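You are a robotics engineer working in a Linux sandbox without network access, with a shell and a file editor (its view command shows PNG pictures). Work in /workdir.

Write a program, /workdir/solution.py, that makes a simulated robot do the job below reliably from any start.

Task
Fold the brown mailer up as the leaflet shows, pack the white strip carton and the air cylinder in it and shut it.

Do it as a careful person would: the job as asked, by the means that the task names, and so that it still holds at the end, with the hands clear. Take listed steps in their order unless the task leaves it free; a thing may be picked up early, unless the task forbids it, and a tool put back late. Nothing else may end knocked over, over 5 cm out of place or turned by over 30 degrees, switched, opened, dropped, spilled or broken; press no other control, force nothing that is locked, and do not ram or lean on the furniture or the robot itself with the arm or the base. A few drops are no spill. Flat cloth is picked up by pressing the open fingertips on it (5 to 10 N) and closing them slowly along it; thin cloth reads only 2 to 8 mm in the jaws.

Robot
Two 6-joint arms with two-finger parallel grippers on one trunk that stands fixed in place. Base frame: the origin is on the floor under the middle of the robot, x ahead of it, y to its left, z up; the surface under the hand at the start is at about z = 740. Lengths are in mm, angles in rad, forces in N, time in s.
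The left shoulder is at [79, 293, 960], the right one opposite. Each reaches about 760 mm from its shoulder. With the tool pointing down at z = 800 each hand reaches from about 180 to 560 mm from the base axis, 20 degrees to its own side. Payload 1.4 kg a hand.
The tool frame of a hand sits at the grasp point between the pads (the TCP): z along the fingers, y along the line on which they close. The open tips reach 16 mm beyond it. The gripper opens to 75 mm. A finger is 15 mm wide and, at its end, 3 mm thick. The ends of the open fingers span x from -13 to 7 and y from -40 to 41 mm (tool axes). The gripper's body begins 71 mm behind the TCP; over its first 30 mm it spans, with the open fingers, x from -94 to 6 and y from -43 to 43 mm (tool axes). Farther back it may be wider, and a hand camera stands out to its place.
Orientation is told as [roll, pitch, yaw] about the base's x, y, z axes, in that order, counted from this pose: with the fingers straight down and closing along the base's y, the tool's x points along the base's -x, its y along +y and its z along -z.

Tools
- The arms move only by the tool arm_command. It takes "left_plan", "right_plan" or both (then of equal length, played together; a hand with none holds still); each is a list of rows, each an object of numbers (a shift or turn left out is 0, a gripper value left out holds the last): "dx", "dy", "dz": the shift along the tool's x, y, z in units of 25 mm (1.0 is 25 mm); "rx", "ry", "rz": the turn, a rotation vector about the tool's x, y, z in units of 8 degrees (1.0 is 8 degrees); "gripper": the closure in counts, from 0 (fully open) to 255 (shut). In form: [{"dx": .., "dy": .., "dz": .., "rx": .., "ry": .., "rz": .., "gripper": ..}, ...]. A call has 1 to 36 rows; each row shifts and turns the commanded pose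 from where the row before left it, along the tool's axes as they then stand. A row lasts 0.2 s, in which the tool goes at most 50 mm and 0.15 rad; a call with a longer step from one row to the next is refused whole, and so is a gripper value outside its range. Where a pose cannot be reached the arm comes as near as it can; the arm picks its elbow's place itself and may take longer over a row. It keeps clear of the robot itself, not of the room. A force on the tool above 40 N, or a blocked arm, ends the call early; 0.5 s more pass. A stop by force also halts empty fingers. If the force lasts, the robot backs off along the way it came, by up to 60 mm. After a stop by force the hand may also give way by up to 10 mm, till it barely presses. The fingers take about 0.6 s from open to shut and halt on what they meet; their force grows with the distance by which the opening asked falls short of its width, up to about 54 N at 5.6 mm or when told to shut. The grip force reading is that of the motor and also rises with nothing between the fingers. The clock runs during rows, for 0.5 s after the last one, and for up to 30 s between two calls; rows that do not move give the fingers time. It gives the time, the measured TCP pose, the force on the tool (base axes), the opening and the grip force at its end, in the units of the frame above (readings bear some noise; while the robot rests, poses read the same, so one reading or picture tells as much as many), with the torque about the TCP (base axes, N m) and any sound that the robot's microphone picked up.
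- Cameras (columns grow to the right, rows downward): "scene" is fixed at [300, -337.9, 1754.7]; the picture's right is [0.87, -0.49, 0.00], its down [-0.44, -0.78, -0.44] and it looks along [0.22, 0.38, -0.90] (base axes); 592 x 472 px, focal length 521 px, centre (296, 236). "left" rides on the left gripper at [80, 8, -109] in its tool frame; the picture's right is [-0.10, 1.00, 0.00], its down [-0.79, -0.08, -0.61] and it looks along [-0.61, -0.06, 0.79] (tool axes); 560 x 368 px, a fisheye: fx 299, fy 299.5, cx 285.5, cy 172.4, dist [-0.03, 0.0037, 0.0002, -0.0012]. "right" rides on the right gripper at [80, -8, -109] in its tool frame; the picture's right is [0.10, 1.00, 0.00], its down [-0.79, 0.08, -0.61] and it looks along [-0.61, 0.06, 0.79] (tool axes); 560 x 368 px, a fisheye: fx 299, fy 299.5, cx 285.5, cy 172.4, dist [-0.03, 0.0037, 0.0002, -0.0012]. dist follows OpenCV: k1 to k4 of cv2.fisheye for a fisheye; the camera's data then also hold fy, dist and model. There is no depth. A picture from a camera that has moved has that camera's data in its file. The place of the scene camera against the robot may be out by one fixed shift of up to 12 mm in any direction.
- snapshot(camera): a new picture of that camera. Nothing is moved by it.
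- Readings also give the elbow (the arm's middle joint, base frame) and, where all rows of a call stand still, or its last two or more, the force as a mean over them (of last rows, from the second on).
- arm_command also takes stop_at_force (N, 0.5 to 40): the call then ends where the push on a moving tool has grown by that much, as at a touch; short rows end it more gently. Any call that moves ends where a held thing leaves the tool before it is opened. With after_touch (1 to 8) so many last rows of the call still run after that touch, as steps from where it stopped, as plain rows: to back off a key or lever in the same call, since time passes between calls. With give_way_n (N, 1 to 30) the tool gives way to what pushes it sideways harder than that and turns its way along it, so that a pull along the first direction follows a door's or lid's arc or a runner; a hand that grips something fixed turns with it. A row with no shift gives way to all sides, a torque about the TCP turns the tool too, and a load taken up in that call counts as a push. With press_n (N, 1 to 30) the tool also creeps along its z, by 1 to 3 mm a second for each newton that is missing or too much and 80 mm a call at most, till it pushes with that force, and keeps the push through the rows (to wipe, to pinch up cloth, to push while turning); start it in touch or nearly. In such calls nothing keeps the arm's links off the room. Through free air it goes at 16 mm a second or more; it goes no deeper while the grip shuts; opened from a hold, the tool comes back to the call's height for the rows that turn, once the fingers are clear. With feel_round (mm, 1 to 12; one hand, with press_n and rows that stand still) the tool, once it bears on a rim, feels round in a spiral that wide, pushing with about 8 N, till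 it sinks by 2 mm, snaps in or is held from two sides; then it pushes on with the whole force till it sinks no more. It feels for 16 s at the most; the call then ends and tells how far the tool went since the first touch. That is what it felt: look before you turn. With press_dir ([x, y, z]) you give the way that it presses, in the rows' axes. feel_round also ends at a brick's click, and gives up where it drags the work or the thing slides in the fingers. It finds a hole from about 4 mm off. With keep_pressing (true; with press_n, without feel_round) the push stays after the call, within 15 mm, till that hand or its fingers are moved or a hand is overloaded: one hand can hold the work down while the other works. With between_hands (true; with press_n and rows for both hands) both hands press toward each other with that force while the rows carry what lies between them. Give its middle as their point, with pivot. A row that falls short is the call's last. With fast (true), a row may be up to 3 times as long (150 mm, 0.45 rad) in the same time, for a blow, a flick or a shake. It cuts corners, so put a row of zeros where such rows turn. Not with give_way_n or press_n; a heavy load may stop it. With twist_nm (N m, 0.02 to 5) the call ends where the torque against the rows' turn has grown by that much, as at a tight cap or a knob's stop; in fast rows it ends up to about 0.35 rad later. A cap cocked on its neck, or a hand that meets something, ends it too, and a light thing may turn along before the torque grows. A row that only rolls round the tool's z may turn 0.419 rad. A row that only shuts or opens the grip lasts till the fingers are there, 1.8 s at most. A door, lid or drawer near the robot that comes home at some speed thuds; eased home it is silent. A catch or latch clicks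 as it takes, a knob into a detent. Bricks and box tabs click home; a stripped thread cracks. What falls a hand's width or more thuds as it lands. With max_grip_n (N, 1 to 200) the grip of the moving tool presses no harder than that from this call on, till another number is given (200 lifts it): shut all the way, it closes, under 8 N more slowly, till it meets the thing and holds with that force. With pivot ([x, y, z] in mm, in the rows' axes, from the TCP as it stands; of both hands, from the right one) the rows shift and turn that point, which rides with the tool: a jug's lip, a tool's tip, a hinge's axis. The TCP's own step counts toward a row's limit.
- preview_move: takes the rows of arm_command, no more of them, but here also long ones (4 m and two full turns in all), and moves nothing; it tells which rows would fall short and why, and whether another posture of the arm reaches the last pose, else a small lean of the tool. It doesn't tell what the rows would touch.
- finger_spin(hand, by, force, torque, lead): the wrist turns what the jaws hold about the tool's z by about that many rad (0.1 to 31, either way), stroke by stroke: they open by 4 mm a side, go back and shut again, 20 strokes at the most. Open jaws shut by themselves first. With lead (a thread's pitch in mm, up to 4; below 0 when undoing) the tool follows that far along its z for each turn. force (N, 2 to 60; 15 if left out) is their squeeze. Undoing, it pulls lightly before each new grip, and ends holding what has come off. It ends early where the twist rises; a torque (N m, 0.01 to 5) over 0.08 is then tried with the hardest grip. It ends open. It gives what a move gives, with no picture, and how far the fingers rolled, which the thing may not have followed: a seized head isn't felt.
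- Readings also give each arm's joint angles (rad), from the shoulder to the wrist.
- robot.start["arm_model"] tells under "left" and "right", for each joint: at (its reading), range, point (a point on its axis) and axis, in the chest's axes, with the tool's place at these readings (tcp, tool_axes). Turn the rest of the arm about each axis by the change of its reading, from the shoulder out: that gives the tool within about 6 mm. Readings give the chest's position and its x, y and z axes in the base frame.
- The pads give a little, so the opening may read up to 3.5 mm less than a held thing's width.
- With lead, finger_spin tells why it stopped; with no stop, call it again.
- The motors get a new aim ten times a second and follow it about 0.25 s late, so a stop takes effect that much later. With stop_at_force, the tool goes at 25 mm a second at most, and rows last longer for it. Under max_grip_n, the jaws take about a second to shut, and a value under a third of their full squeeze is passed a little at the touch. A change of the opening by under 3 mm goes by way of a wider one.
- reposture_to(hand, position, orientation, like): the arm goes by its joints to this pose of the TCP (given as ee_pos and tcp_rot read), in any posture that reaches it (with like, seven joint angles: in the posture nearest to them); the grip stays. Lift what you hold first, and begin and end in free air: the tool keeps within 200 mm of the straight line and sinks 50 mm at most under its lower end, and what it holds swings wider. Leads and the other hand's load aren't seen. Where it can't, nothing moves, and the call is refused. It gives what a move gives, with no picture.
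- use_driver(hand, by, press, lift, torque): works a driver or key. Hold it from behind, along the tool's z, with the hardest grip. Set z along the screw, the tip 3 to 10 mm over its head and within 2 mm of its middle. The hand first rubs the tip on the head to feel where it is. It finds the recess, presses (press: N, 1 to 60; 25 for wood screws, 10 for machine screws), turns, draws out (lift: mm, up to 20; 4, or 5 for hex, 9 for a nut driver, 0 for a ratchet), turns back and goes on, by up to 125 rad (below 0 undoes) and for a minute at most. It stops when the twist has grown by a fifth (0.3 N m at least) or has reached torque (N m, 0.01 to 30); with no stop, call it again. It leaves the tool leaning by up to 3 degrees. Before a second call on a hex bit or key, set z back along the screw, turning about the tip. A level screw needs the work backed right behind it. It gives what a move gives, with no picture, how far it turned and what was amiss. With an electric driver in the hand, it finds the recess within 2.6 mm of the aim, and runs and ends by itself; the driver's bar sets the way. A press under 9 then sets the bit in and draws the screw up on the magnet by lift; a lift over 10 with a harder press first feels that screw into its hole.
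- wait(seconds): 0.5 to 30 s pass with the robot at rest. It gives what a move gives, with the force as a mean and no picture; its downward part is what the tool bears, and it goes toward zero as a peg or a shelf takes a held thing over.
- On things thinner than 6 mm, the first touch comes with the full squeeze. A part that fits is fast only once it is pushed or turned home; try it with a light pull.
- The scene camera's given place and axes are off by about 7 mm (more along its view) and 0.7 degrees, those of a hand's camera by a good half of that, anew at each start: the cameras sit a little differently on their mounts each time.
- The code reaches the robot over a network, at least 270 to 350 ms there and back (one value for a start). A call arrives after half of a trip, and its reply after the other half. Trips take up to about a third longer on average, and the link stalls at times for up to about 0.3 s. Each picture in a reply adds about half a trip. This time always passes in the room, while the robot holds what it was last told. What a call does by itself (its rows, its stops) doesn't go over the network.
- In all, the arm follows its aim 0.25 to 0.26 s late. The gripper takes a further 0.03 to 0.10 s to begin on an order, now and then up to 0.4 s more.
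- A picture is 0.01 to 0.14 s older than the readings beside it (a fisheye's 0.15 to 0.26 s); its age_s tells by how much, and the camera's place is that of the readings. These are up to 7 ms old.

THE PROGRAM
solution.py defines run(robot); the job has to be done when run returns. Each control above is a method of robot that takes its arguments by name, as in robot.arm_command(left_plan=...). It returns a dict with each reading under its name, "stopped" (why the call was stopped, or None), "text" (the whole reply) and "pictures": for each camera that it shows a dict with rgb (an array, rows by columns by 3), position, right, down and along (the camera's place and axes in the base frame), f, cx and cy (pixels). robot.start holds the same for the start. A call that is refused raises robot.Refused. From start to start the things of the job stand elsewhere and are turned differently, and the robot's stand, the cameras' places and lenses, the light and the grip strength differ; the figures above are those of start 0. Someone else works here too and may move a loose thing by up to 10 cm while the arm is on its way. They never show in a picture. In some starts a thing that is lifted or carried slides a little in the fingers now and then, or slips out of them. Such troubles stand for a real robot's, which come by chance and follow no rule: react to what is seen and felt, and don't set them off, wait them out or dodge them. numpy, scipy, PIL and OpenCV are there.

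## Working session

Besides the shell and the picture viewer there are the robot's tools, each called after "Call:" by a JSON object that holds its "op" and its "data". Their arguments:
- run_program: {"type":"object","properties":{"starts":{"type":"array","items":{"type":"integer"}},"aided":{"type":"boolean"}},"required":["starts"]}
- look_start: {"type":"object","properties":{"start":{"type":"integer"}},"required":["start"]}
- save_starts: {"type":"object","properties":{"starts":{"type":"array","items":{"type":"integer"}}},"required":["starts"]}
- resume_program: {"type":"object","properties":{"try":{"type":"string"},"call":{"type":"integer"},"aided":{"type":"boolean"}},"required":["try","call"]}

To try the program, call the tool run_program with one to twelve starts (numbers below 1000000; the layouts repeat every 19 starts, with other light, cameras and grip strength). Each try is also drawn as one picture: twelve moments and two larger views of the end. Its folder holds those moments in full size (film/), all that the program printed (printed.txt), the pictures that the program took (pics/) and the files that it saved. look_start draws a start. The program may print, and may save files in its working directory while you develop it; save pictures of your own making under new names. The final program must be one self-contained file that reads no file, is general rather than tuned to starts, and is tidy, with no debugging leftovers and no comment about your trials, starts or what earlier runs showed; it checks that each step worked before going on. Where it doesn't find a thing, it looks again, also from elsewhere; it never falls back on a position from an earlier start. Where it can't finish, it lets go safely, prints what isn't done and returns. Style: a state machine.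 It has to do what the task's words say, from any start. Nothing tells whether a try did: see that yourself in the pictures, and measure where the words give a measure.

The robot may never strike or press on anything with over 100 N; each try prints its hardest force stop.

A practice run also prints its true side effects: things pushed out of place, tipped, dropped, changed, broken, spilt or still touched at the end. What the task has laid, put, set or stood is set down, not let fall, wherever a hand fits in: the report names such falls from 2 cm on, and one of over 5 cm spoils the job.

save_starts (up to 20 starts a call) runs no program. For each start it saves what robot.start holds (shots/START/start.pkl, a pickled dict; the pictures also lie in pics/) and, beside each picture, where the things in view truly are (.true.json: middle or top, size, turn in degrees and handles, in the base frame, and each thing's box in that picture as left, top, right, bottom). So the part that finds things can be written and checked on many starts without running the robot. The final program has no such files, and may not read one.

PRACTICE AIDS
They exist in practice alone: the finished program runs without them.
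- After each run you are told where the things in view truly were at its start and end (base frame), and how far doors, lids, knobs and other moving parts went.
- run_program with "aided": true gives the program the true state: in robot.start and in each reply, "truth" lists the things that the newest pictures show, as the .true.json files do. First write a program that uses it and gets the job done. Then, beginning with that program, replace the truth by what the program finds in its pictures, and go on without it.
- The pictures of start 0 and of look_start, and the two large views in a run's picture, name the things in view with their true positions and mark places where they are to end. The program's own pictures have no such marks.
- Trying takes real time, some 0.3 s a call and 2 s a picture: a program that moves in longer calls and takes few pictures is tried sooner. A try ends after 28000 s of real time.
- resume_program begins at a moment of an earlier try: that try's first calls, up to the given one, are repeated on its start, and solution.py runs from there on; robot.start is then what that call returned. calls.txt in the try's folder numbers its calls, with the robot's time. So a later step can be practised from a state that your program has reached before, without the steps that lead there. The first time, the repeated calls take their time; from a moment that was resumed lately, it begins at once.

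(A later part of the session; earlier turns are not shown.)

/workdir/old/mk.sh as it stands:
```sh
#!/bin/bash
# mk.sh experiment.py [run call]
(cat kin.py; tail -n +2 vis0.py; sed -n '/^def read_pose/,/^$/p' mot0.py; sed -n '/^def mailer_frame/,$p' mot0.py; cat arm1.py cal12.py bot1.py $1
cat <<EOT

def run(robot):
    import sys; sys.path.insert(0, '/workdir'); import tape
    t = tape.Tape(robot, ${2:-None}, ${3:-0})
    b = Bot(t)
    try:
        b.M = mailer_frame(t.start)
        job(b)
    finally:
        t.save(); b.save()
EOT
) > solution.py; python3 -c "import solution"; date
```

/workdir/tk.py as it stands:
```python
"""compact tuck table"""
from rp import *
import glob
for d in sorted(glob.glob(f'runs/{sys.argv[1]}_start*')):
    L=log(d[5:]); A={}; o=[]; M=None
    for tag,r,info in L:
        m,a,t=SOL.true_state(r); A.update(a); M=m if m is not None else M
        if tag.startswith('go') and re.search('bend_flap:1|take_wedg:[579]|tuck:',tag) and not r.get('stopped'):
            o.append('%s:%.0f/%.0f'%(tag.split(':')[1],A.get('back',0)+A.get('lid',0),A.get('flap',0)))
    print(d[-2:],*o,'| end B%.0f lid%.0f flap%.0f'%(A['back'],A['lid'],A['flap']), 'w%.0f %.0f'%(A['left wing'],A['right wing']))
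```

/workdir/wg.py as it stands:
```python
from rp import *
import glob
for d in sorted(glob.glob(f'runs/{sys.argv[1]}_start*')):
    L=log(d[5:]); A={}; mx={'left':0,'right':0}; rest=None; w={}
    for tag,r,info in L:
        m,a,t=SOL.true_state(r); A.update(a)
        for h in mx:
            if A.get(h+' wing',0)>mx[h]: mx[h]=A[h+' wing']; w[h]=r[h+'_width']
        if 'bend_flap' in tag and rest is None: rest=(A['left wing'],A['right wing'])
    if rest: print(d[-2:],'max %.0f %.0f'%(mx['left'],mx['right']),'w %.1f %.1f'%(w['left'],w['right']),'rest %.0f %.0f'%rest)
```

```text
truly, at the end (base frame, mm): brown mailer middle [393.0, 27.0, 741.0], turned -92.0 degrees; leaflet middle [295.0, 561.0, 873.0], turned 180.0 degrees; red plug gauge middle [482.0, -508.0, 782.0], turned -90.0 degrees; green plug gauge middle [482.0, -578.0, 782.0], turned -90.0 degrees; brown mailer left wall top middle [398.0, 127.0, 805.0], turned to 78.7 degrees (shut 90.0, open 0.0); brown mailer left front ear middle [361.0, 128.0, 774.0], turned to 89.6 degrees (shut 90.0, open 0.0); brown mailer left outer wall middle [398.0, 130.0, 773.0], turned to 89.6 degrees (shut 90.0, open 0.0); brown mailer left inner wall middle [397.0, 123.0, 775.0], turned to 100.6 degrees (shut 90.0, open 0.0); yellow oil bottle middle [512.0, -652.0, 790.0], turned -90.0 degrees
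truly, parts that move: brown mailer right inner wall turns from 90 (shut) to 0 (open) degrees: 0 at the start, 0 to 134.9 on the way, 100.9 at the end; brown mailer right front ear turns from 90 (shut) to 0 (open) degrees: -0 at the start, -9.2 to 145.2 on the way, 89.5 at the end; brown mailer left inner wall turns from 90 (shut) to 0 (open) degrees: 0 at the start, 0 to 133 on the way, 100.6 at the end; brown mailer right wall top turns from 90 (shut) to 0 (open) degrees: 0 at the start, 0 to 80.5 on the way, 78.3 at the end; brown mailer left wall top turns from 90 (shut) to 0 (open) degrees: 0 at the start, 0 to 80.7 on the way, 78.7 at the end; brown mailer right outer wall turns from 90 (shut) to 0 (open) degrees: -0 at the start, -0 to 90.4 on the way, 89.7 at the end; brown mailer left outer wall turns from 90 (shut) to 0 (open) degrees: -0 at the start, -0 to 90.6 on the way, 89.6 at the end; brown mailer left back ear turns from 90 (shut) to 0 (open) degrees: 0 at the start, -10.2 to 149.2 on the way, 89.5 at the end
END shut t=1292 ['M(393,27,-2.0)', 'LFe=90', 'Li=101', 'Lo=90', 'Lt=79']

start 93: the program ran to its end; ended at 1568 s after 504 calls; force stops 0; side effects: none; picture: runs/060_start93/film.png
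truly, at the start (base frame, mm): brown mailer middle [298.0, -78.0, 741.0], turned -55.0 degrees; white strip carton middle [450.0, -396.0, 750.0], turned 138.0 degrees; brown mailer inside top [302.0, -76.0, 743.0], turned -55.0 degrees; air cylinder middle [353.0, 300.0, 749.0], turned 133.0 degrees; brown mailer left back ear middle [300.0, 76.0, 741.0], turned to 0.0 degrees (shut 90.0, open 0.0); brown mailer right outer wall middle [375.0, -189.0, 741.0], turned to -0.0 degrees (shut 90.0, open 0.0); brown mailer right front ear middle [297.0, -233.0, 741.0], turned to -0.0 degrees (shut 90.0, open 0.0); brown mailer right wall top middle [395.0, -218.0, 741.0], turned to 0.0 degrees (shut 90.0, open 0.0); brown mailer left lid wing middle [381.0, 119.0, 741.0], turned to 0.0 degrees (shut 90.0, open 0.0); brown mailer right inner wall middle [415.0, -246.0, 741.0], turned to 0.0 degrees (shut 90.0, open 0.0); brown mailer left outer wall middle [222.0, 33.0, 741.0], turned to -0.0 degrees (shut 90.0, open 0.0); brown mailer back wall middle [373.0, -26.0, 741.0], turned to -0.0 degrees (shut 90.0, open 0.0); brown mailer left wall top middle [202.0, 62.0, 741.0], turned to 0.0 degrees (shut 90.0, open 0.0); brown mailer right back ear middle [444.0, -131.0, 741.0], turned to 0.0 degrees (shut 90.0, open 0.0); brown mailer lid middle [446.0, 24.0, 741.0], turned to -0.0 degrees (shut 90.0, open 0.0); brown mailer front wall middle [224.0, -129.0, 741.0], turned to 0.0 degrees (shut 90.0, open 0.0)
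truly, at the end (base frame, mm): brown mailer middle [397.0, 18.0, 741.0], turned -91.0 degrees; leaflet middle [245.0, 561.0, 873.0], turned 180.0 degrees; red plug gauge middle [432.0, -508.0, 782.0], turned -90.0 degrees; green plug gauge middle [432.0, -578.0, 782.0], turned -90.0 degrees; yellow oil bottle middle [462.0, -652.0, 790.0], turned -90.0 degrees; brown mailer left wall top middle [399.0, 118.0, 805.0], turned to 76.6 degrees (shut 90.0, open 0.0); brown mailer left front ear middle [362.0, 119.0, 775.0], turned to 89.5 degrees (shut 90.0, open 0.0); brown mailer left lid wing middle [395.0, 111.0, 789.0], turned to 88.9 degrees (shut 90.0, open 0.0); brown mailer left outer wall middle [399.0, 122.0, 773.0], turned to 89.7 degrees (shut 90.0, open 0.0); brown mailer left inner wall middle [398.0, 115.0, 775.0], turned to 102.5 degrees (shut 90.0, open 0.0)
truly, parts that move: brown mailer left back ear turns from 90 (shut) to 0 (open) degrees: 0 at the start, -10.5 to 145.4 on the way, 89.5 at the end; brown mailer right outer wall turns from 90 (shut) to 0 (open) degrees: -0 at the start, -0 to 90.4 on the way, 89.7 at the end; brown mailer right front ear turns from 90 (shut) to 0 (open) degrees: -0 at the start, -8.8 to 145.1 on the way, 89.6 at the end; brown mailer right wall top turns from 90 (shut) to 0 (open) degrees: 0 at the start, -0.3 to 80.2 on the way, 77.4 at the end; brown mailer left lid wing turns from 90 (shut) to 0 (open) degrees: 0 at the start, 0 to 148.4 on the way, 88.9 at the end; brown mailer right inner wall turns from 90 (shut) to 0 (open) degrees: 0 at the start, 0 to 134.4 on the way, 101.8 at the end; brown mailer left outer wall turns from 90 (shut) to 0 (open) degrees: -0 at the start, -0 to 90.5 on the way, 89.7 at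 the end; brown mailer back wall turns from 90 (shut) to 0 (open) degrees: -0 at the start, -0 to 139.9 on the way, 91.2 at the end
END shut t=1568 ['M(397,18,-1.0)', 'LFe=90', 'Li=102', 'Lo=90', 'Lt=77', 'Lw=89']
```

```bash
cd /workdir && cp -r src old/src_060 && sed -i "s/'bend_flap:1|take_wedg:\[579\]|tuck:'/'bend_flap:1|take_wedg:(6|10)|lower_wed|tuck:|press_lid:5'/; s/o.append('%s:%.0f\/%.0f'%(tag.split(':')\[1\],/o.append('%s%.0f\/%.0f'%(tag.split()[2][0],/" tk.py && python3 tk.py 060 | cut -c1-260; python3 wg.py 060; for s in 76 77 78 80 82 83 85 87 88 90 92 93; do echo "$s $(grep -A1 -E 'shut:3' runs/060_start$s/trace.txt | head -0) $(grep -E 'see .* lid=.*flap=' runs/060_start$s/trace.txt | sed 's/M(.*err([^)]*)//' | tail -3 | tr -d '\n' | cut -c1-170)"; done
```

```text
76 b108/100 t109/102 t113/102 t113/110 t110/115 l118/120 l126/120 l135/119 l143/119 l149/119 l154/118 l158/117 l160/116 t168/93 t182/85 p182/85 | end B88 lid94 flap85 w89 89
77 b108/100 t108/102 t113/102 t113/111 t110/129 l116/130 l123/131 l132/130 l141/130 l147/130 l154/129 l158/129 l161/129 t174/89 t182/84 p182/84 | end B87 lid95 flap84 w89 89
78 b108/100 t107/104 t109/108 t108/118 t104/129 l111/133 l118/134 l126/134 l135/134 l143/133 l154/131 l158/131 l160/131 t168/94 t182/86 p182/86 | end B89 lid94 flap86 w89 89
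80 b108/100 t108/103 t113/106 t110/124 t107/148 l110/141 l117/141 l125/141 l134/141 l142/141 l157/139 l160/138 l161/138 t173/94 t180/90 p172/95 p182/88 p180/90 p182/88 p182/88 p178/91 p182/88 p181/89 p180/89 p180/90 p182/88 | end B91 lid92 flap88 w89 89
82 b109/100 t109/101 t113/103 t113/112 t110/127 l115/136 l119/138 l126/139 l135/139 l142/139 l149/138 l157/137 l160/136 t170/96 t182/88 p182/88 p182/88 p182/88 p182/88 p182/88 p182/88 p182/88 p182/88 p182/88 p182/88 p182/88 | end B91 lid91 flap88 w89 89
83 b110/98 t110/99 t112/102 t113/108 t110/117 l118/124 l124/124 l133/124 l142/124 l146/123 l154/121 l159/120 l161/120 t170/90 t182/83 p182/83 | end B86 lid96 flap83 w89 89
85 b106/102 t106/105 t110/110 t110/117 t108/128 l113/130 l121/130 l129/130 l139/130 l146/130 l152/130 l156/130 l159/130 t169/93 t182/85 p182/85 | end B88 lid94 flap85 w89 89
87 b109/99 t108/102 t112/103 t113/112 t112/124 l118/126 l126/126 l134/126 l141/125 l148/124 l153/123 l158/122 l160/122 t168/94 t182/86 p182/86 | end B89 lid93 flap86 w89 89
88 b112/94 t113/95 t115/97 t118/104 t116/116 l121/117 l129/117 l136/116 l144/115 l150/114 l155/111 l159/110 l162/109 t166/92 t182/84 p182/83 | end B87 lid96 flap83 w89 89
90 b109/99 t109/101 t112/104 t112/111 t112/125 l114/127 l118/137 l126/137 l135/137 l143/137 l152/136 l157/136 l160/135 t170/96 t182/89 p182/88 p182/89 p182/88 p182/88 p182/88 p182/88 p182/88 p182/88 p182/88 p180/90 p182/88 | end B91 lid91 flap88 w89 89
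92 b107/102 t107/104 t108/118 t104/126 t102/136 l108/136 l113/138 l121/138 l135/140 l142/140 l150/139 l156/138 l159/138 t172/92 t182/86 p174/92 p172/93 p169/94 p169/94 p182/86 | end B89 lid93 flap86 w89 89
93 b107/102 t106/104 t109/104 t107/120 t103/136 l109/138 l115/139 l123/142 l133/143 l144/142 l156/143 l159/143 l161/146 t167/105 t179/91 p176/93 p170/96 p172/95 p168/97 p170/96 p172/95 p171/96 p170/96 p168/97 p172/95 p173/95 | end B91 lid81 flap95 w89 89
76 max 148 145 w 25.2 24.9 rest 87 86
77 max 142 144 w 24.6 25.0 rest 84 85
78 max 150 144 w 25.0 24.9 rest 89 85
80 max 147 143 w 25.0 24.6 rest 87 85
82 max 146 146 w 24.9 25.3 rest 87 86
83 max 147 143 w 25.4 24.7 rest 87 84
85 max 146 144 w 25.0 24.6 rest 86 84
87 max 144 144 w 25.2 24.5 rest 85 85
88 max 147 142 w 24.1 24.6 rest 87 84
90 max 148 145 w 25.1 24.2 rest 87 86
92 max 146 146 w 24.9 24.9 rest 86 86
93 max 148 144 w 23.9 24.8 rest 88 85
76     see 0.84 5016  lid=89/? flap=86/? Lw=89/89 Rw=89/89   see 0.86 12946  lid=90/94 flap=84/85
77     see 0.94 5233  lid=89/? flap=85/? Lw=89/89 Rw=89/89   see 0.72 12559  lid=91/95 flap=83/84
78     see 0.81 5562  lid=90/? flap=86/? Lw=89/89 Rw=89/89   see 0.95 13552  lid=89/94 flap=84/86
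80     see 0.81 13331  lid=88/90 flap=84/89   see 0.76 13247  lid=87/90 flap=84/89   see 0.75 13346  lid=87/89 flap=84/90
82     see 0.88 12775  lid=87/91 flap=81/88   see 0.88 12805  lid=88/91 flap=81/88   see 0.88 12768  lid=87/91 flap=81/88
83     see 0.92 9588  lid=94/? flap=80/? Lw=89/89 Rw=89/?   see 0.96 12553  lid=92/96 flap=84/83
85     see 0.70 5512  lid=90/? flap=86/? Lw=89/89 Rw=89/89   see 0.79 12204  lid=90/94 flap=84/85
87     see 0.89 4372  lid=90/? flap=86/? Lw=89/89 Rw=89/89   see 0.91 12844  lid=90/93 flap=84/86
88     see 0.97 7232  lid=75/? flap=83/? Lw=89/89 Rw=89/89   see 0.86 12814  lid=91/96 flap=84/83
90     see 0.71 13259  lid=88/91 flap=80/88   see 0.79 13294  lid=87/91 flap=81/88   see 0.62 13192  lid=88/89 flap=81/90
92     see 0.92 13668  lid=80/80 flap=83/94   see 0.89 13713  lid=80/80 flap=83/94   see 0.86 13062  lid=90/93 flap=84/86
93     see 0.76 14312  lid=79/79 flap=86/96   see 0.78 14410  lid=79/77 flap=85/97   see 0.73 14080  lid=82/81 flap=86/95
```

```bash
cd /workdir && wc -l src/*.py && cat mk.sh && ls runs | tail -15
```

```text
   147 src/a_geo.py
   299 src/b_arm.py
    35 src/c_box.py
   337 src/d_see.py
    96 src/dev.py
   942 src/e_job.py
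  1856 total
#!/bin/bash
# mk.sh FIRST LAST [run call]   (- for none)
q() { [ "$1" = "-" ] && echo None || echo "'$1'"; }
(cat src/[a-y]_*.py | sed 's/#% //'; cat src/dev.py; [ -f src/over.py ] && cat src/over.py
echo "FIRST=$(q "$1"); LAST=$(q "$2"); RESUME=${3:+('$3',$4)}${3:+ or }None") > solution.py; python3 -c "import solution"; date
059_start73
059_start74
059_start75
060_start76
060_start77
060_start78
060_start80
060_start82
060_start83
060_start85
060_start87
060_start88
060_start90
060_start92
060_start93
```

```bash
cd /workdir && cat src/e_job.py
```

```text
# ---------------------------------------------------------------- the job

SIDEWAYS = (340, -55, 90)      # where the mailer lies while its front and back walls are raised
STRAIGHT = (374, 15, 0)         # and where it stands from then on
COLUMN = 102                   # how far the blank keeps from the robot's axis
WORK_AREA = [(100, -130), (300, -315), (465, -315), (570, -265), (590, 0), (570, 285), (470, 345), (325, 345), (100, 130)]
PARKS = {'carton': (555, -300), 'cylinder': (535, 340)}
ASIDE = {'left': Way((300, 410, 1045), aim(0, 22), width=OPEN), 'right': Way((230, -540, 1045), aim(-40, 22), width=OPEN)}
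BESIDE = Way((-45, 200, 130), lean(20, 0, 15))
SIDE_VIEW = Way((-20, 200, 110), lean(50, -90), width=OPEN)
BY_FLAP = Way((15, 200, 225), lean(40, 80, 15), width=50)
SWINGS = {'left': (0, 30, 60), 'right': (0, -30)}      # how much farther out an arm may swing from there
OVER_LID = [Way((-25, 170, 110), lean(25), width=0), Way((-40, 170, 215), lean(10, 0, 20)), Way((-20, 120, 258), lean(10, 0, 35)), Way((10, 0, 258), lean(20, 0, 35))]
# Where each item is set down in the mailer, and how far forward it may end. It is set down aslant, for the wrist to clear the lid.
PACKING = {'carton': (pose((8, 0, CARD + 4), ry(-10) @ rz(90)), 1), 'cylinder': (pose((-18, 0, CARD + 1.5), ry(-5) @ rz(90)), -48)}
WEDGE, WEDGE_WIDTH = 28, 28    # how far from the flap's crease a jaw bears on the lid, and the opening that holds the flap bent
WEDGE_TILT = 115               # the lid's angle at which that hand is upright
SKID = 6                       # how far the mailer slides back while its flap is bent
MATCH = .72                    # how well an item's print has to be matched
FIT = .7                       # and how much of the mailer's outline
CLEARLY = 70                   # how many more pixels a less likely outcome has to explain
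PINCH = 0.3                    # the opening to ask for on card
VISITS = 10                    # how often a state is entered at most
STATES = ['survey', 'clear_table', 'turn_blank', 'crease_back', 'crease_front', 'back_wall', 'front_wall', 'turn_back',
          'ears right', 'ears left', 'square', 'crease_side left', 'roll_side left', 'crease_side right', 'roll_side right',
          'pack carton', 'pack cylinder', 'wing left', 'wing right', 'tuck', 'shut']
Fit = collections.namedtuple('Fit', 'overlap share box angles')
Hold = collections.namedtuple('Hold', 'cost grip end goal')
FRONT, BACK, SIDE = (59, 121.5), (59, 122, 237, 293), (103.4, 166.4, 173.2, 234.7)


def on_wall(x, hinge, angle, r, R, push=0, off=3, **rest):
    """The fingertip on the outside of a wall that stands at that angle on the crease y = hinge."""
    along = np.array([0, cosd(angle), sind(angle)])
    out = np.array([0, sind(angle), -cosd(angle)])
    return Way((x, hinge, CARD / 2) + r * along + off * out, R, push=-push * out, **rest)


def on_panel(name, point, angles, R, push=0, off=3, **rest):
    """The fingertip on the outside of a panel, at a point that is told as the blank lies flat."""
    T = panel_poses(angles)[name]
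    return Way(apply(T, (*point, -off)), R, push=push * T[:3, 2], **rest)


def by_edge(x, creases, angles, deep=18, tilt=0, pull=0, down=0, width=PINCH):
    """The jaws on the free edge of a strip of panels; its creases and, last, its edge lie flat at the given y."""
    P, turned = np.array([x, creases[0], CARD / 2]), 0
    for angle, length in zip(angles, np.diff(creases)):
        turned += angle
        along = np.array([0, cosd(turned), sind(turned)])
        P = P + length * along
    return Way(P - deep * along, lean(90 - turned, 0, tilt), push=pull * along + (0, 0, -down), width=width)


def cheapest(option):
    return option[0]


def over(grip):
    """The way above a grip from which the hand's camera sees the whole item."""
    return grip.but(P=(45 * np.sign(grip.R[0, 0]) - 85 * grip.R[0, 2], -100 * grip.R[1, 2], 100), width=OPEN)

def footprint(name, margin=0):
    return [(x, y, 0) for x, y in band(-ITEMS[name][0] / 2 - margin, ITEMS[name][0] / 2 + margin, ITEMS[name][1] / 2 + margin)]


def course(start, goal, share, count):
    """Poses of the flat blank along a share of its way to the goal, which bends round the robot's column."""
    stops = [blend(start, goal, s) for s in np.linspace(0, share, count)]
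    short = [max(0, COLUMN - np.hypot(*apply(T, OUTLINE_POINT)[:, :2].T).min()) for T in stops]
    return [pose((min(x, 12 * k), 0, 0)) @ T for k, (x, T) in enumerate(zip(short, stops))]


class Floor:
    """A map of the table, in cells of 4 mm."""

    POINTS = np.dstack([*np.meshgrid(np.arange(0, 800, 4.), np.arange(-600, 600, 4.)), np.full((300, 200), TABLE)])

    @staticmethod
    def cells(*polygons):
        mask = np.zeros((300, 200), np.uint8)
        for P in polygons:
            cv2.fillPoly(mask, [((np.array(P)[:, :2] + (0, 600)) / 4).round().astype(np.int32)], 1)
        return mask > 0


class Job:
    def __init__(self, robot):
        self.arms = Arms(robot)
        self.eyes = Eyes(self.arms)
        self.box, self.angles, self.items, self.outcomes = np.eye(4), {}, {}, [{}]

    def work(self):
        """Runs the states. After trouble the hands let go, the mailer is looked at anew and the state is tried again."""
        state, visits, upset = 'survey', collections.Counter(), False
        while state != 'done' and visits[state] < VISITS:
            visits[state] += 1
            try:
                if upset:
                    self.let_go()
                    if state != 'survey':
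                        self.outcomes.reverse()
                        self.see(shift=20, turn=8)
                state, upset = self.step(state), False
            except (Trouble, self.arms.robot.Refused) as trouble:
                print(f'{state}: {trouble}')
                upset = True
        try:
            self.stand_aside() if state == 'done' else self.let_go()
        except (Trouble, self.arms.robot.Refused) as trouble:
            print(f'The hands may not be clear: {trouble}')
        print('The mailer is packed and shut.' if state == 'done' else 'Not done: ' + ', '.join(STATES[STATES.index(state):]))

    def step(self, state):
        name, *what = state.split()
        return getattr(self, name)(*what)

    @property
    def frame(self):
        """The mailer's frame, turned by quarters to lie about as the robot's does."""
        return self.box @ pose(R=rz(-90 * round(yaw_of(self.box) / 90)))

    def move(self, paths, **how):
        """Takes hands through ways that are given for the left hand in the working frame."""
        self.arms.go({h: [w.sided(h).moved(self.frame) for w in ways] for h, ways in paths.items()}, **how)

    def press(self, hand, way, force=16, drag=0):
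        self.arms.press(hand, way.but(push=(0, drag, -force)).sided(hand).moved(self.frame))

    def firmly(self, hand, ways, axes=(1, 1, 1), more=(0, 0, 0), **how):
        """Takes a hand through ways one by one, and makes up for how far it is held back along the axes.

        Gives what it adds to the ways by then, and how far the hand still is from the last one.
        """
        for way in ways:
            self.move({hand: [way.shifted(*more)]}, **how)
            short = self.arms.lag(hand) @ self.frame[:3, :3] * (1, SIGN[hand], 1) - more
            more = np.clip(more + .7 * short * axes, -20, 20)
        return more, short

    def here(self, hand):
        return self.arms.way[hand].moved(inv(self.frame)).sided(hand)

    def expect(self, *outcomes):
        """Notes the angles at which a step may leave the creases, the hoped-for ones first. They may also stay as they are."""
        self.outcomes = [*outcomes, {}]

    def fit(self, view, angles, loose, shift, turn):
        """Fits the mailer to a view. Its angles are known, but for the loose ones, which may be off by so many degrees."""
        names = list(PANELS)[1:] + ['tilt']
        sigma = np.array([loose.get(n, 1.5 * (n in PANELS)) for n in names])
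        mean = np.array([angles.get(n, 0) for n in names])
        flat = lambda u: self.box @ pose((shift * u[0], shift * u[1], 0), rz(turn * u[2]))
        state = lambda u: (flat(u) @ about((59, 0, 0), (0, 1, 0), mean[-1] + sigma[-1] * u[-1]), dict(zip(names, mean + sigma * u[3:])))
        u, covariance, share = settle([view], state, 3 + len(names))
        box, found = state(u)
        #% self.arms.robot.compare(flat(u), {n: found[n] for n in loose}, share, (view.card * view.cover(box, found)).sum())
        return Fit((view.card * view.cover(box, found)).sum(), share, flat(u), {**angles, **{n: found[n] for n in loose}})

    def judge(self, view, shift, turn, scale):
        """The best fit among the outcomes. Later ones, and angles in between, have to explain the view clearly better."""
        loose = {n: scale * max(6, abs(angle - self.angles.get(n, 0)) / 3) for outcome in self.outcomes for n, angle in outcome.items()}
        if scale > 1:
            loose = {**dict.fromkeys(self.angles, 4 * scale), **loose}
        better = lambda a, b: b if b.overlap > a.overlap + CLEARLY else a
        fit = lambda angles, loose: self.fit(view, {**self.angles, **angles}, loose, scale * shift, scale * turn)
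        best = functools.reduce(better, [fit(outcome, {}) for outcome in self.outcomes])
        return better(best, fit(best.angles, loose)) if loose else best

    def see(self, shift=10, turn=3):
        """Looks at the mailer. In doubt, looks again with the arms away and allows for more."""
        view = self.eyes.look('scene')
        fit = view.shown(self.box, {**self.angles, **self.outcomes[0]}) > .45 and self.judge(view, shift, turn, 1)
        if not fit or fit.share < FIT:
            view = self.overview()
            fits = (self.judge(view, shift, turn, scale) for scale in (1, 2, 4))
            fit = next((fit for fit in fits if fit.share > FIT), None) or self.judge(view, shift, turn, 1)
        if fit.share < FIT - .12:
            raise Trouble('the mailer does not look as it should')
        self.angles, self.outcomes = fit.angles, [{}]
        self.moved_to(fit.box)

    def moved_to(self, box):
        """Notes the mailer's new pose. What lies in it has gone along."""
        self.items.update({name: box @ inv(self.box) @ place for name, place in self.items.items() if self.inside(name)})
        self.box = box

    def overview(self):
        """A picture of the scene camera, for which each arm swings out to where it hides least."""
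        self.stand_aside()
        arcs = {}
        for h in HANDS:
            turns = [about(self.arms.model[h].root[:3, 3], (0, 0, 1), deg) for deg in SWINGS[h]]
            balls = np.array(self.eyes.limbs(h))
            shades = [self.eyes.shade(np.c_[apply(X, balls[:, :3]), balls[:, 3]]) + .03 * k for k, X in enumerate(turns)]
            arcs[h] = [ASIDE[h].moved(X) for X in turns[:np.argmin(shades) + 1]]
        arcs = {h: arc for h, arc in arcs.items() if len(arc) > 1}
        if arcs:
            self.arms.go(arcs, rest=1)
        view = self.eyes.look('scene')
        if arcs:
            self.arms.go({h: arc[::-1] for h, arc in arcs.items()})
        return view

    def let_go(self):
        """Opens jaws that may hold the card, backs the hands out along their fingers and stands aside."""
        for h in HANDS:
            way = self.arms.way[h].by_tip().but(width=OPEN * (self.arms.width(h) > 1))
            back = way.but(P=way.P - 45 * way.R[:, 2])
            if way.P[2] < TABLE + 240:
                self.arms.go({h: [way, back if self.arms.reaches(h, back) else way]}, step=12, max_grip_n=200)
        self.stand_aside()
        self.arms.anchor()

    def stand_aside(self):
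        """Takes the hands up over the lid, and then out of the scene camera's view of the table."""
        for h in HANDS:
            way = self.arms.way[h].by_tip()
            if gap(way.T, ASIDE[h].T)[0] > 30:
                x, y, z = way.P
                straight = [way.but(P=(x, y, top)) for top in np.arange(TABLE + 260, z, -30)]
                tilted = [way.but(P=(max(x, 300), y, max(z, TABLE + 260)), R=ry(-tilt) @ way.R) for tilt in (0, 15, 30)]
                first = next((up for up in straight if self.arms.reaches(h, up)), way)
                self.arms.go({h: [first, next((up for up in tilted if self.arms.reaches(h, up)), first)]})
                self.arms.travel(h, ASIDE[h])

    def viewpoint(self, hand, R, taken):
        """A way, far from those taken, from which the hand's camera sees much of the flat blank."""
        def worth(way):
            P = apply(inv(way.T @ self.arms.model[hand].lens) @ self.box, OUTLINE_POINT)
            pixels = np.abs(lens(self.arms.robot.start['pictures'][hand], P) - (280, 160))
            seen = (pixels < (250, 140)).all(1) & (np.linalg.norm(P, axis=1) < 450)
            return seen.sum() + .2 * min([np.linalg.norm(way.P - other.P) for other in taken] + [150])
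        ways = [Way(P, R).sided(hand) for P in itertools.product(range(280, 461, 45), range(-100, 261, 45), (815, 880))]
        return next(way for way in sorted(ways, key=worth, reverse=True) if self.arms.reaches(hand, way, 20))

    def survey(self):
        """Finds the blank and, by views of it, the errors of the arms and the cameras."""
        scene = self.overview()
        box = scene.find_blank()
        if box is None:
            raise Trouble('the blank was not found')
        self.box, shots = box, []
        for h in HANDS:
            ways = []
            for stance in ((0, -90, 30), (0, -55, 0), (50, -10, 0), (55, 0, 25), (15, 0, 25), (10, 55, 0), (0, 0, 0)):
                ways.append(self.viewpoint(h, lean(*stance), ways))
                self.arms.travel(h, ways[-1], rest=2)
                view = self.eyes.look(h)
                shots.append((h, self.arms.joints(h), view))
            self.arms.travel(h, ASIDE[h])
        box = self.eyes.calibrate(box, scene, shots)
        if box is None:
            raise Trouble('the views of the blank do not agree')
        self.box = box
        #% self.arms.robot.gauge(self)
        return 'clear_table'

    def find(self, name):
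        """Looks for an item all over the table, with the arms out of the way."""
        view = self.overview()
        value, place = view.find_item(name, (450, 200 * SIGN[ITEM_HAND[name]]), 400)
        #% self.arms.robot.compare_item(name, value, place)
        if value < MATCH:
            raise Trouble(f'the {name} was not found')
        self.items[name] = place
        flat = view.cover(self.box, self.angles) | view.fill([view.pixels(apply(place, footprint(name, 22)))])
        self.eyes.note_room(view.bare() | ndimage.binary_dilation(flat, iterations=4))

    def fits(self, way):
        """Whether a hand stays clear of the mailer's side walls and its lid, once they stand."""
        x, y, z = apply(inv(self.box) @ way.T, np.vstack([HAND_EDGES, HAND_CORNERS])).T
        walls = (np.abs(x) < 65) & (np.abs(np.abs(y) - 100) < 12) & (z < 74)
< truncated lines 274-683 >
...nt(78, 90, 0, 8).shifted(z=50)]}, step=15)
        self.review()
        return 'square'

    def ears(self, hand):
        front, back = f'{hand} front ear', f'{hand} back ear'
        if min(self.angles.get(front, 0), self.angles.get(back, 0)) > 60:
            return 'ears left' if hand == 'right' else 'square'
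        self.ready(14)
        self.expect({front: 87, back: 82, 'back': 65, 'front': 72})
        self.hold(OTHER[hand])
        if self.angles.get(front, 0) <= 60:
            self.front_ear(hand)
        if self.angles.get(back, 0) <= 60:
            self.back_ear(hand)
        self.review()
        return f'ears {hand}'

    def crease_side(self, hand):
        """Raises a side wall by its edge, then bends the inner wall against the outer one."""
        arc = lambda outer, bend, **how: by_edge(-6, SIDE, (outer, bend / 2, bend / 2), tilt=24, **how)
        names = [f'{hand} {part}' for part in ('outer', 'top', 'inner')]
        if self.angles.get(names[1], 0) + self.angles.get(names[2], 0) > 40:
            return f'roll_side {hand}'
        self.ready()
        self.expect(dict(zip(names, (20, 0, 61))), dict(zip(names, (20, 0, 5))))
        self.hold(OTHER[hand])
        #@ later={hand + ' outer': 12, hand + ' top': 9, hand + ' inner': 9}
        self.take_edge(hand, names, SIDE, (32, 8, 7), arc(24, 10))
        #@ **{hand + ' outer': 82, hand + ' top': 0, hand + ' inner': 0}
        self.move({hand: [arc(45, 6, pull=2), arc(65, 4, pull=2), arc(82, 2, pull=1)]}, step=10)
        self.arms.wait(2)
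        #@ **{hand + ' outer': 25, hand + ' top': 20, hand + ' inner': 20}
        self.move({hand: [arc(55, 10), arc(25, 40, down=1.5)]}, step=10)
        self.check_pinch(hand)
        self.rise(OTHER[hand])
        #@ **{hand + ' outer': 0, hand + ' top': 59, hand + ' inner': 59}
        self.move({hand: [arc(2, 65, down=2.5), arc(0, 90, down=3), arc(0, 118, down=3)]}, step=8)
        self.arms.wait(4)
        #@ **{hand + ' outer': 35, hand + ' top': 36, hand + ' inner': 36}
        self.move({hand: [arc(15, 90, down=1), arc(35, 72)]}, step=10)
        #@ **{hand + ' outer': 42}
        self.move({hand: [arc(38, 72, width=45), arc(42, 66, deep=-25, width=45), Way((-20, 215, 150), lean(15, 0, 18))]}, step=15)
        self.review()
        return f'crease_side {hand}'

    def roll_side(self, hand):
        """One jaw stands the outer wall up, the other leads the inner wall over, and the palm presses its tabs home."""
        x, r = 20, 36
        names = [f'{hand} {part}' for part in ('outer', 'top', 'inner')]
        start = self.angles[names[0]]
        if start > 78:
            return 'crease_side right' if hand == 'left' else 'pack carton'
        def lead(outer, bend, out, tilt, inward=0, down=0, width=None, off=2):
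            angles = {'left outer': outer, 'left top': bend * bend / 400, 'left inner': bend - bend * bend / 400}
            way = on_panel('left inner', (x, SIDE[2] + r), angles, lean(out, 0, tilt), 0, off)
            width = width or (SIDE[0] + 2 - way.P[1]) / cosd(out)
            return way.but(at=(0, -width / 2, 16), push=(0, -inward, -down), width=width)
        self.ready()
        self.expect({**dict(zip(names, (90, 79, 100))), **dict.fromkeys((f'{hand} front ear', f'{hand} back ear'), 90), 'back': 84, 'front': 84},
                    dict(zip(names, (52, 37, 73))))
        self.hold(OTHER[hand])
        first = lead(start, 60, 58, 18, width=50, off=22)
        self.move({hand: [first.shifted(-30, 25, 70), first]})
        #@ **{hand + ' outer': 70, hand + ' top': 5, hand + ' inner': 70}
        self.move({hand: [lead(start, 60, 58, 18, width=50)] + [lead(45, 66, 56, 22, 1.2, 0, 54)] * int(start < 40) + [lead(70, 72, 54, 26, 2, 0, 56)]}, step=9)
        #@ **{hand + ' outer': 90}
        self.firmly(hand, [lead(84, 72, 51, 30, 2.5, 0, 57), lead(90, 76, 47, 32, 2.5)], step=7)
        #@ **{hand + ' top': 64, hand + ' inner': 96}
        self.firmly(hand, [lead(90, bend, out, tilt, 2, down) for bend, out, tilt, down in
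                           ((88, 40, 34, 1.5), (100, 33, 36, 2.5), (112, 28, 37, 3), (124, 23, 38, 3), (136, 18, 38, 2.5), (148, 13, 38, 2), (160, 8, 38, 1))], step=4)
        self.move({hand: [lead(90, 161, 6, 38)]}, step=4)
        self.rise(OTHER[hand])
        self.latch(hand)
        self.review()
        return f'roll_side {hand}'

    def latch(self, hand):
        """Squeezes the double wall lightly, which brings the tabs over their slots, and presses on its top till they click."""
        clicks = self.arms.clicks
        palm = lambda z, width, force=0: Way((-38, 100, z), lean(0, 0, 47), (6, 0, -71), (0, 0, -force), width)
        #@ **{hand + ' top': 60, hand + ' inner': 120}
        self.move({hand: [palm(92, 15)]}, step=5, retries=8)
        self.move({hand: [palm(70, 15), palm(70, 9.5)]}, step=6, rest=2, retries=8)
        for force, width in zip([7, 14, 20] + [26.5] * 22, [9.5] * 4 + [8.8, 10.2, 9.2] * 7):
            with contextlib.suppress(Blocked):
                self.move({hand: [palm(66, width, force)]}, rest=3, retries=8)
            #@ **{hand + ' top': 90, hand + ' inner': 90}
            if self.arms.clicks > clicks:
                break
        else:
            self.move({hand: [palm(70, width)]}, step=8, retries=8)
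            raise Trouble('the tabs did not click')
        self.move({hand: [palm(66, width), palm(75, width)]}, step=8, retries=8)
        self.move({hand: [palm(75, 28)]}, rest=2)
        self.move({hand: [palm(100, 28), Way((-10, 100, 100), lean(0, 0, 35))]}, step=20)

    def bring_near(self, name, goals):
        """Parks an item first if it can't be taken well with the grip that the goals need."""
        cost = self.holds(name, goals).cost
        if cost > 80 and not self.inside(name):
            spots = self.parking(name, Floor.cells(WORK_AREA))
            if self.holds(name, spots).cost + 20 < cost:
                self.transfer(name, spots)

    def pack(self, name):
        """Sets an item down in the mailer. The jaws then spread between the front wall and the carton, which comes first."""
        hand, (place, front) = ITEM_HAND[name], PACKING[name]
        if self.inside(name) and self.corners(name)[:, 0].min() > front:
            return 'pack cylinder' if name == 'carton' else 'wing left'
        self.ready()
        finger = lambda x, y, z, width=0: Way((x, y, z), lean(0, -90, 0, 8), width=width)
        if not (name == 'carton' and self.inside(name) and self.corners(name)[:, 0].min() > -35):
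            goals = [(0, self.box @ place)]
            self.bring_near(name, goals)
            self.transfer(name, goals, apply(self.box, (-10, 230 * SIGN[hand], 0)))
        if name == 'carton':
            x = self.corners(name)[:, 0].min() - 15
            self.arms.travel(hand, finger(x, 0, 95).sided(hand).moved(self.box))
            self.move({hand: [finger(x, 0, 12)]}, step=20)
            self.move({hand: [finger(-25, 0, 12, 14), finger(-20, 0, 12, 29), finger(-15, 0, 12, 44)]}, step=3, rest=2)
            self.move({hand: [finger(-16, 0, 13, 26), finger(-16, 0, 20), finger(-12, 0, 95)]}, step=25)
            self.items[name] = self.box @ pose((32, 0, 0), rz(90))
        self.arms.travel(hand, finger(-10, 45, 110, width=OPEN).sided(hand).moved(self.box), rest=1)
        seen = self.look_at(name, self.items[name][:3, 3], 60, CARD)
        self.move({hand: [finger(-40, 170, 120)]})
        self.review()
        if seen is None:
            self.find(name)
        else:
            self.items[name] = seen
        return f'pack {name}'

    def wing(self, hand):
        """Leads a wing of the lid round with the tip of one jaw and squeezes it against the lid, which the other jaw backs."""
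        def lead(angle, push=0, off=2, width=None):
            way = on_panel('left wing', (172, 131), {**self.angles, 'left wing': angle}, lean(60, 88), push, off)
            width = width or on_panel('lid', (172, 0), self.angles, DOWN).P[0] - way.P[0]
            return way.but(at=(3, width / 2, 16), width=width)
        if self.angles.get(f'{hand} wing', 0) > 62:
            return 'wing right' if hand == 'left' else 'tuck'
        self.ready()
        self.expect({f'{hand} wing': 83, 'back': 86, 'front': 83})
        self.hold(OTHER[hand], -18, CARD + ITEMS['cylinder'][2])
        first = lead(0, 0, 22, width=30)
        self.move({hand: [first.shifted(-50, 75, 10), first.shifted(0, 55, 5), first]})
        #@ **{hand + ' wing': 70}
        self.move({hand: [lead(0, 0, 5, width=30), lead(30, 2.5, 5, width=45), lead(70, 2, 3, 56)]}, step=8)
        #@ **{hand + ' wing': 135}
        self.firmly(hand, [lead(90, 1.5, width=52), lead(105, 1.5), lead(120, 1), lead(135)], step=5)
        self.move({hand: [lead(153)]}, step=5)
        self.arms.wait(7)
        #@ **{hand + ' wing': 80}
        self.move({hand: [lead(120, width=48), lead(95, width=56), lead(80, 0, 8, width=60), lead(80, 0, 50, width=60)]}, step=12)
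        self.review()
        return f'wing {hand}'

    @property
    def lid(self):
        """How far the lid has turned from flat, together with the back wall."""
        return self.angles['back'] + self.angles.get('lid', 0)

    def lid_pose(self, lid, flap=None):
        """The lid's pose when it has turned that far, or the flap's at that angle to it."""
        return panel_poses({**self.angles, 'lid': lid - self.angles['back'], 'flap': flap or 0})['lid' if flap is None else 'flap']

    def flap_grip(self, lid, flap, push=0, out=0, width=0):
        """The left hand's jaws on the left end of the tuck flap, or `out` from it, pushing along the lid."""
        way = Way((277, 73 + out, CARD / 2), ry(90) @ lean(78, 90), width=width).moved(self.lid_pose(lid, flap))
        return way.but(push=-push * self.lid_pose(lid)[:3, 0])

    def wedge_grip(self, lid, width=WEDGE_WIDTH, along=0, down=0, tilt=None):
        """The right hand's far jaw on the lid, and its near jaw ahead of the flap's crease."""
        T = self.lid_pose(lid)
        R = ry(WEDGE_TILT - lid if tilt is None else -tilt) @ lean(40, -90)
        return Way(apply(T, (237 - WEDGE, 0, 0)) + (SKID, 0, 0), R, (6, width / 2, 16), -along * T[:3, 0] - (0, 0, down), width)

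    def bend_flap(self, lid):
        """Takes the tuck flap by its end and bends it past square, while the lid comes to that angle."""
        start, flap = self.lid, self.angles.get('flap', 0)
        self.move({'left': [BY_FLAP, self.flap_grip(start, flap, 0, 50, 50), self.flap_grip(start, flap, 0, 0, 50)]}, step=25, rest=1)
        self.move({'left': [self.flap_grip(start, flap)]}, rest=1)
        if self.arms.width('left') < 1.2:
            self.angles['flap'] = (flap + 30) % 80
            self.expect()
            raise Trouble('the flap was missed')
        #@ flap=104, lid=lid - self.angles['back']
        self.move({'left': [self.flap_grip(start, flap, 4)] + [self.flap_grip(lid, a, 4.5) for a in (16, 35, 55, 75, 92, 110) if a > flap + 10]},
                  step=7, turn=.08, retries=6)
        self.check_pinch('left')

    def take_wedge(self, lid):
        """Takes lid and flap like a wedge with the right hand, and the left hand away. The jaws then bend the flap on till it can't slide out."""
        wedge = lambda width: self.wedge_grip(lid + 9, width, 4, 1)
        wide = Way(apply(wedge(42).T, (6, 0, 16)), wedge(42).R, (6, 0, 16), width=70)
        #% self.arms.robot.snapshot(camera='scene')
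        self.move({'right': [wide.but(P=(-20, 170, 240), R=lean(35, -45, 10)), wide.shifted(z=50), wide]}, step=25, rest=1)
        self.move({'right': [wedge(42)]}, rest=3, retries=6)
        self.move({'left': [self.flap_grip(lid, 108, width=8)]}, rest=2, retries=6)
        self.move({'left': [self.flap_grip(lid, 108, 0, 50, 8), BY_FLAP]}, step=20, retries=6)
        #@ flap=126
        _, short = self.firmly('right', [wedge(width) for width in (37, 32.5, WEDGE_WIDTH)], (0, 0, 1), rest=2, retries=6)
        #% self.arms.robot.snapshot(camera='right')
        if short[2] < -12:
            raise Trouble('lid and flap are not between the jaws')

    def lower_wedge(self):
        """Carries the wedge down till the flap is behind the front wall. Gives how far the hand has to be led ahead by then."""
        ahead = 0
        for lid, along in ((117, 3.4), (125, 2.8), (133, 2.3), (141, 1.8), (148, 1.5), (154, 1.3), (158, 1.2), (160, 1.2)):
            tangent = self.lid_pose(lid)[:3, 2]
            #@ lid=lid - self.angles['back']
            self.move({'right': [self.wedge_grip(lid, along=along, down=1.5).shifted(*ahead * tangent)]}, step=6, rest=1, retries=6)
            short = self.arms.lag('right') @ self.frame[:3, :3] @ tangent - ahead
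            ahead = np.clip(ahead + .7 * short, -8, 25)
        if short > 15:
            raise Trouble('the wings do not go in')
        return ahead

    def tuck(self):
        """Bends the flap, carries it down behind the front wall, frees it there and presses the lid home."""
        if self.lid > 140:
            return 'shut'
        self.ready()
        turn = lambda lid: lid - self.angles['back']
        start = min(self.lid + 8, 108)
        bent = {'lid': 13, 'flap': 58}
        self.expect(bent)
        self.bend_flap(start)
        self.angles.update(bent)
        self.take_wedge(start)
        self.expect({'lid': turn(181), 'flap': 84, 'left wing': 89, 'right wing': 89}, {'lid': turn(160), 'flap': 22})
        ahead = min(self.lower_wedge(), 15)
        #% self.arms.robot.snapshot(camera='right')
        #@ flap=92, lid=turn(164)
        self.move({'right': [self.wedge_grip(lid, width, 0, 2.5, tilt).shifted(z=-ahead) for lid, width, tilt in ((162, 35, 35), (164, 44, 20))]}, step=5, retries=6)
        #@ flap=84, lid=turn(181)
        self.move({'right': [self.wedge_grip(lid, 64, 0, down, tilt) for lid, down, tilt in ((169, 3, 6), (176, 5, 0))]}, step=5, retries=6)
        self.press_lid(64, 10)
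        return 'tuck'

    def press_lid(self, width, seconds):
        """Holds the lid down for a while with the right hand's far jaw."""
        self.move({'right': [self.wedge_grip(182, width, 0, 9, 0)]}, step=5, retries=6)
        self.arms.wait(seconds)
        self.move({'right': [self.wedge_grip(181, width, tilt=0).shifted(z=z) for z in (0, 30)]}, step=4)
        self.arms.wait(5)
        self.review()

    def shut(self):
        """Looks along the mailer's top with the left hand's camera, and presses the lid again if it has come up."""
        self.move({'left': [SIDE_VIEW]}, rest=2)
        view = self.eyes.look('left')
        self.move({'left': [BESIDE]})
        fit = self.fit(view, {**self.angles, 'lid': 170 - self.angles['back']}, {'lid': 8, 'flap': 10}, 5, 2)
        if fit.share > FIT and fit.angles['lid'] + fit.angles['back'] > 175:
            return 'done'
        self.move({'right': [self.wedge_grip(181, 0, tilt=0).shifted(z=z) for z in (70, 25)]})
        self.press_lid(0, 20)
        return 'shut'
```

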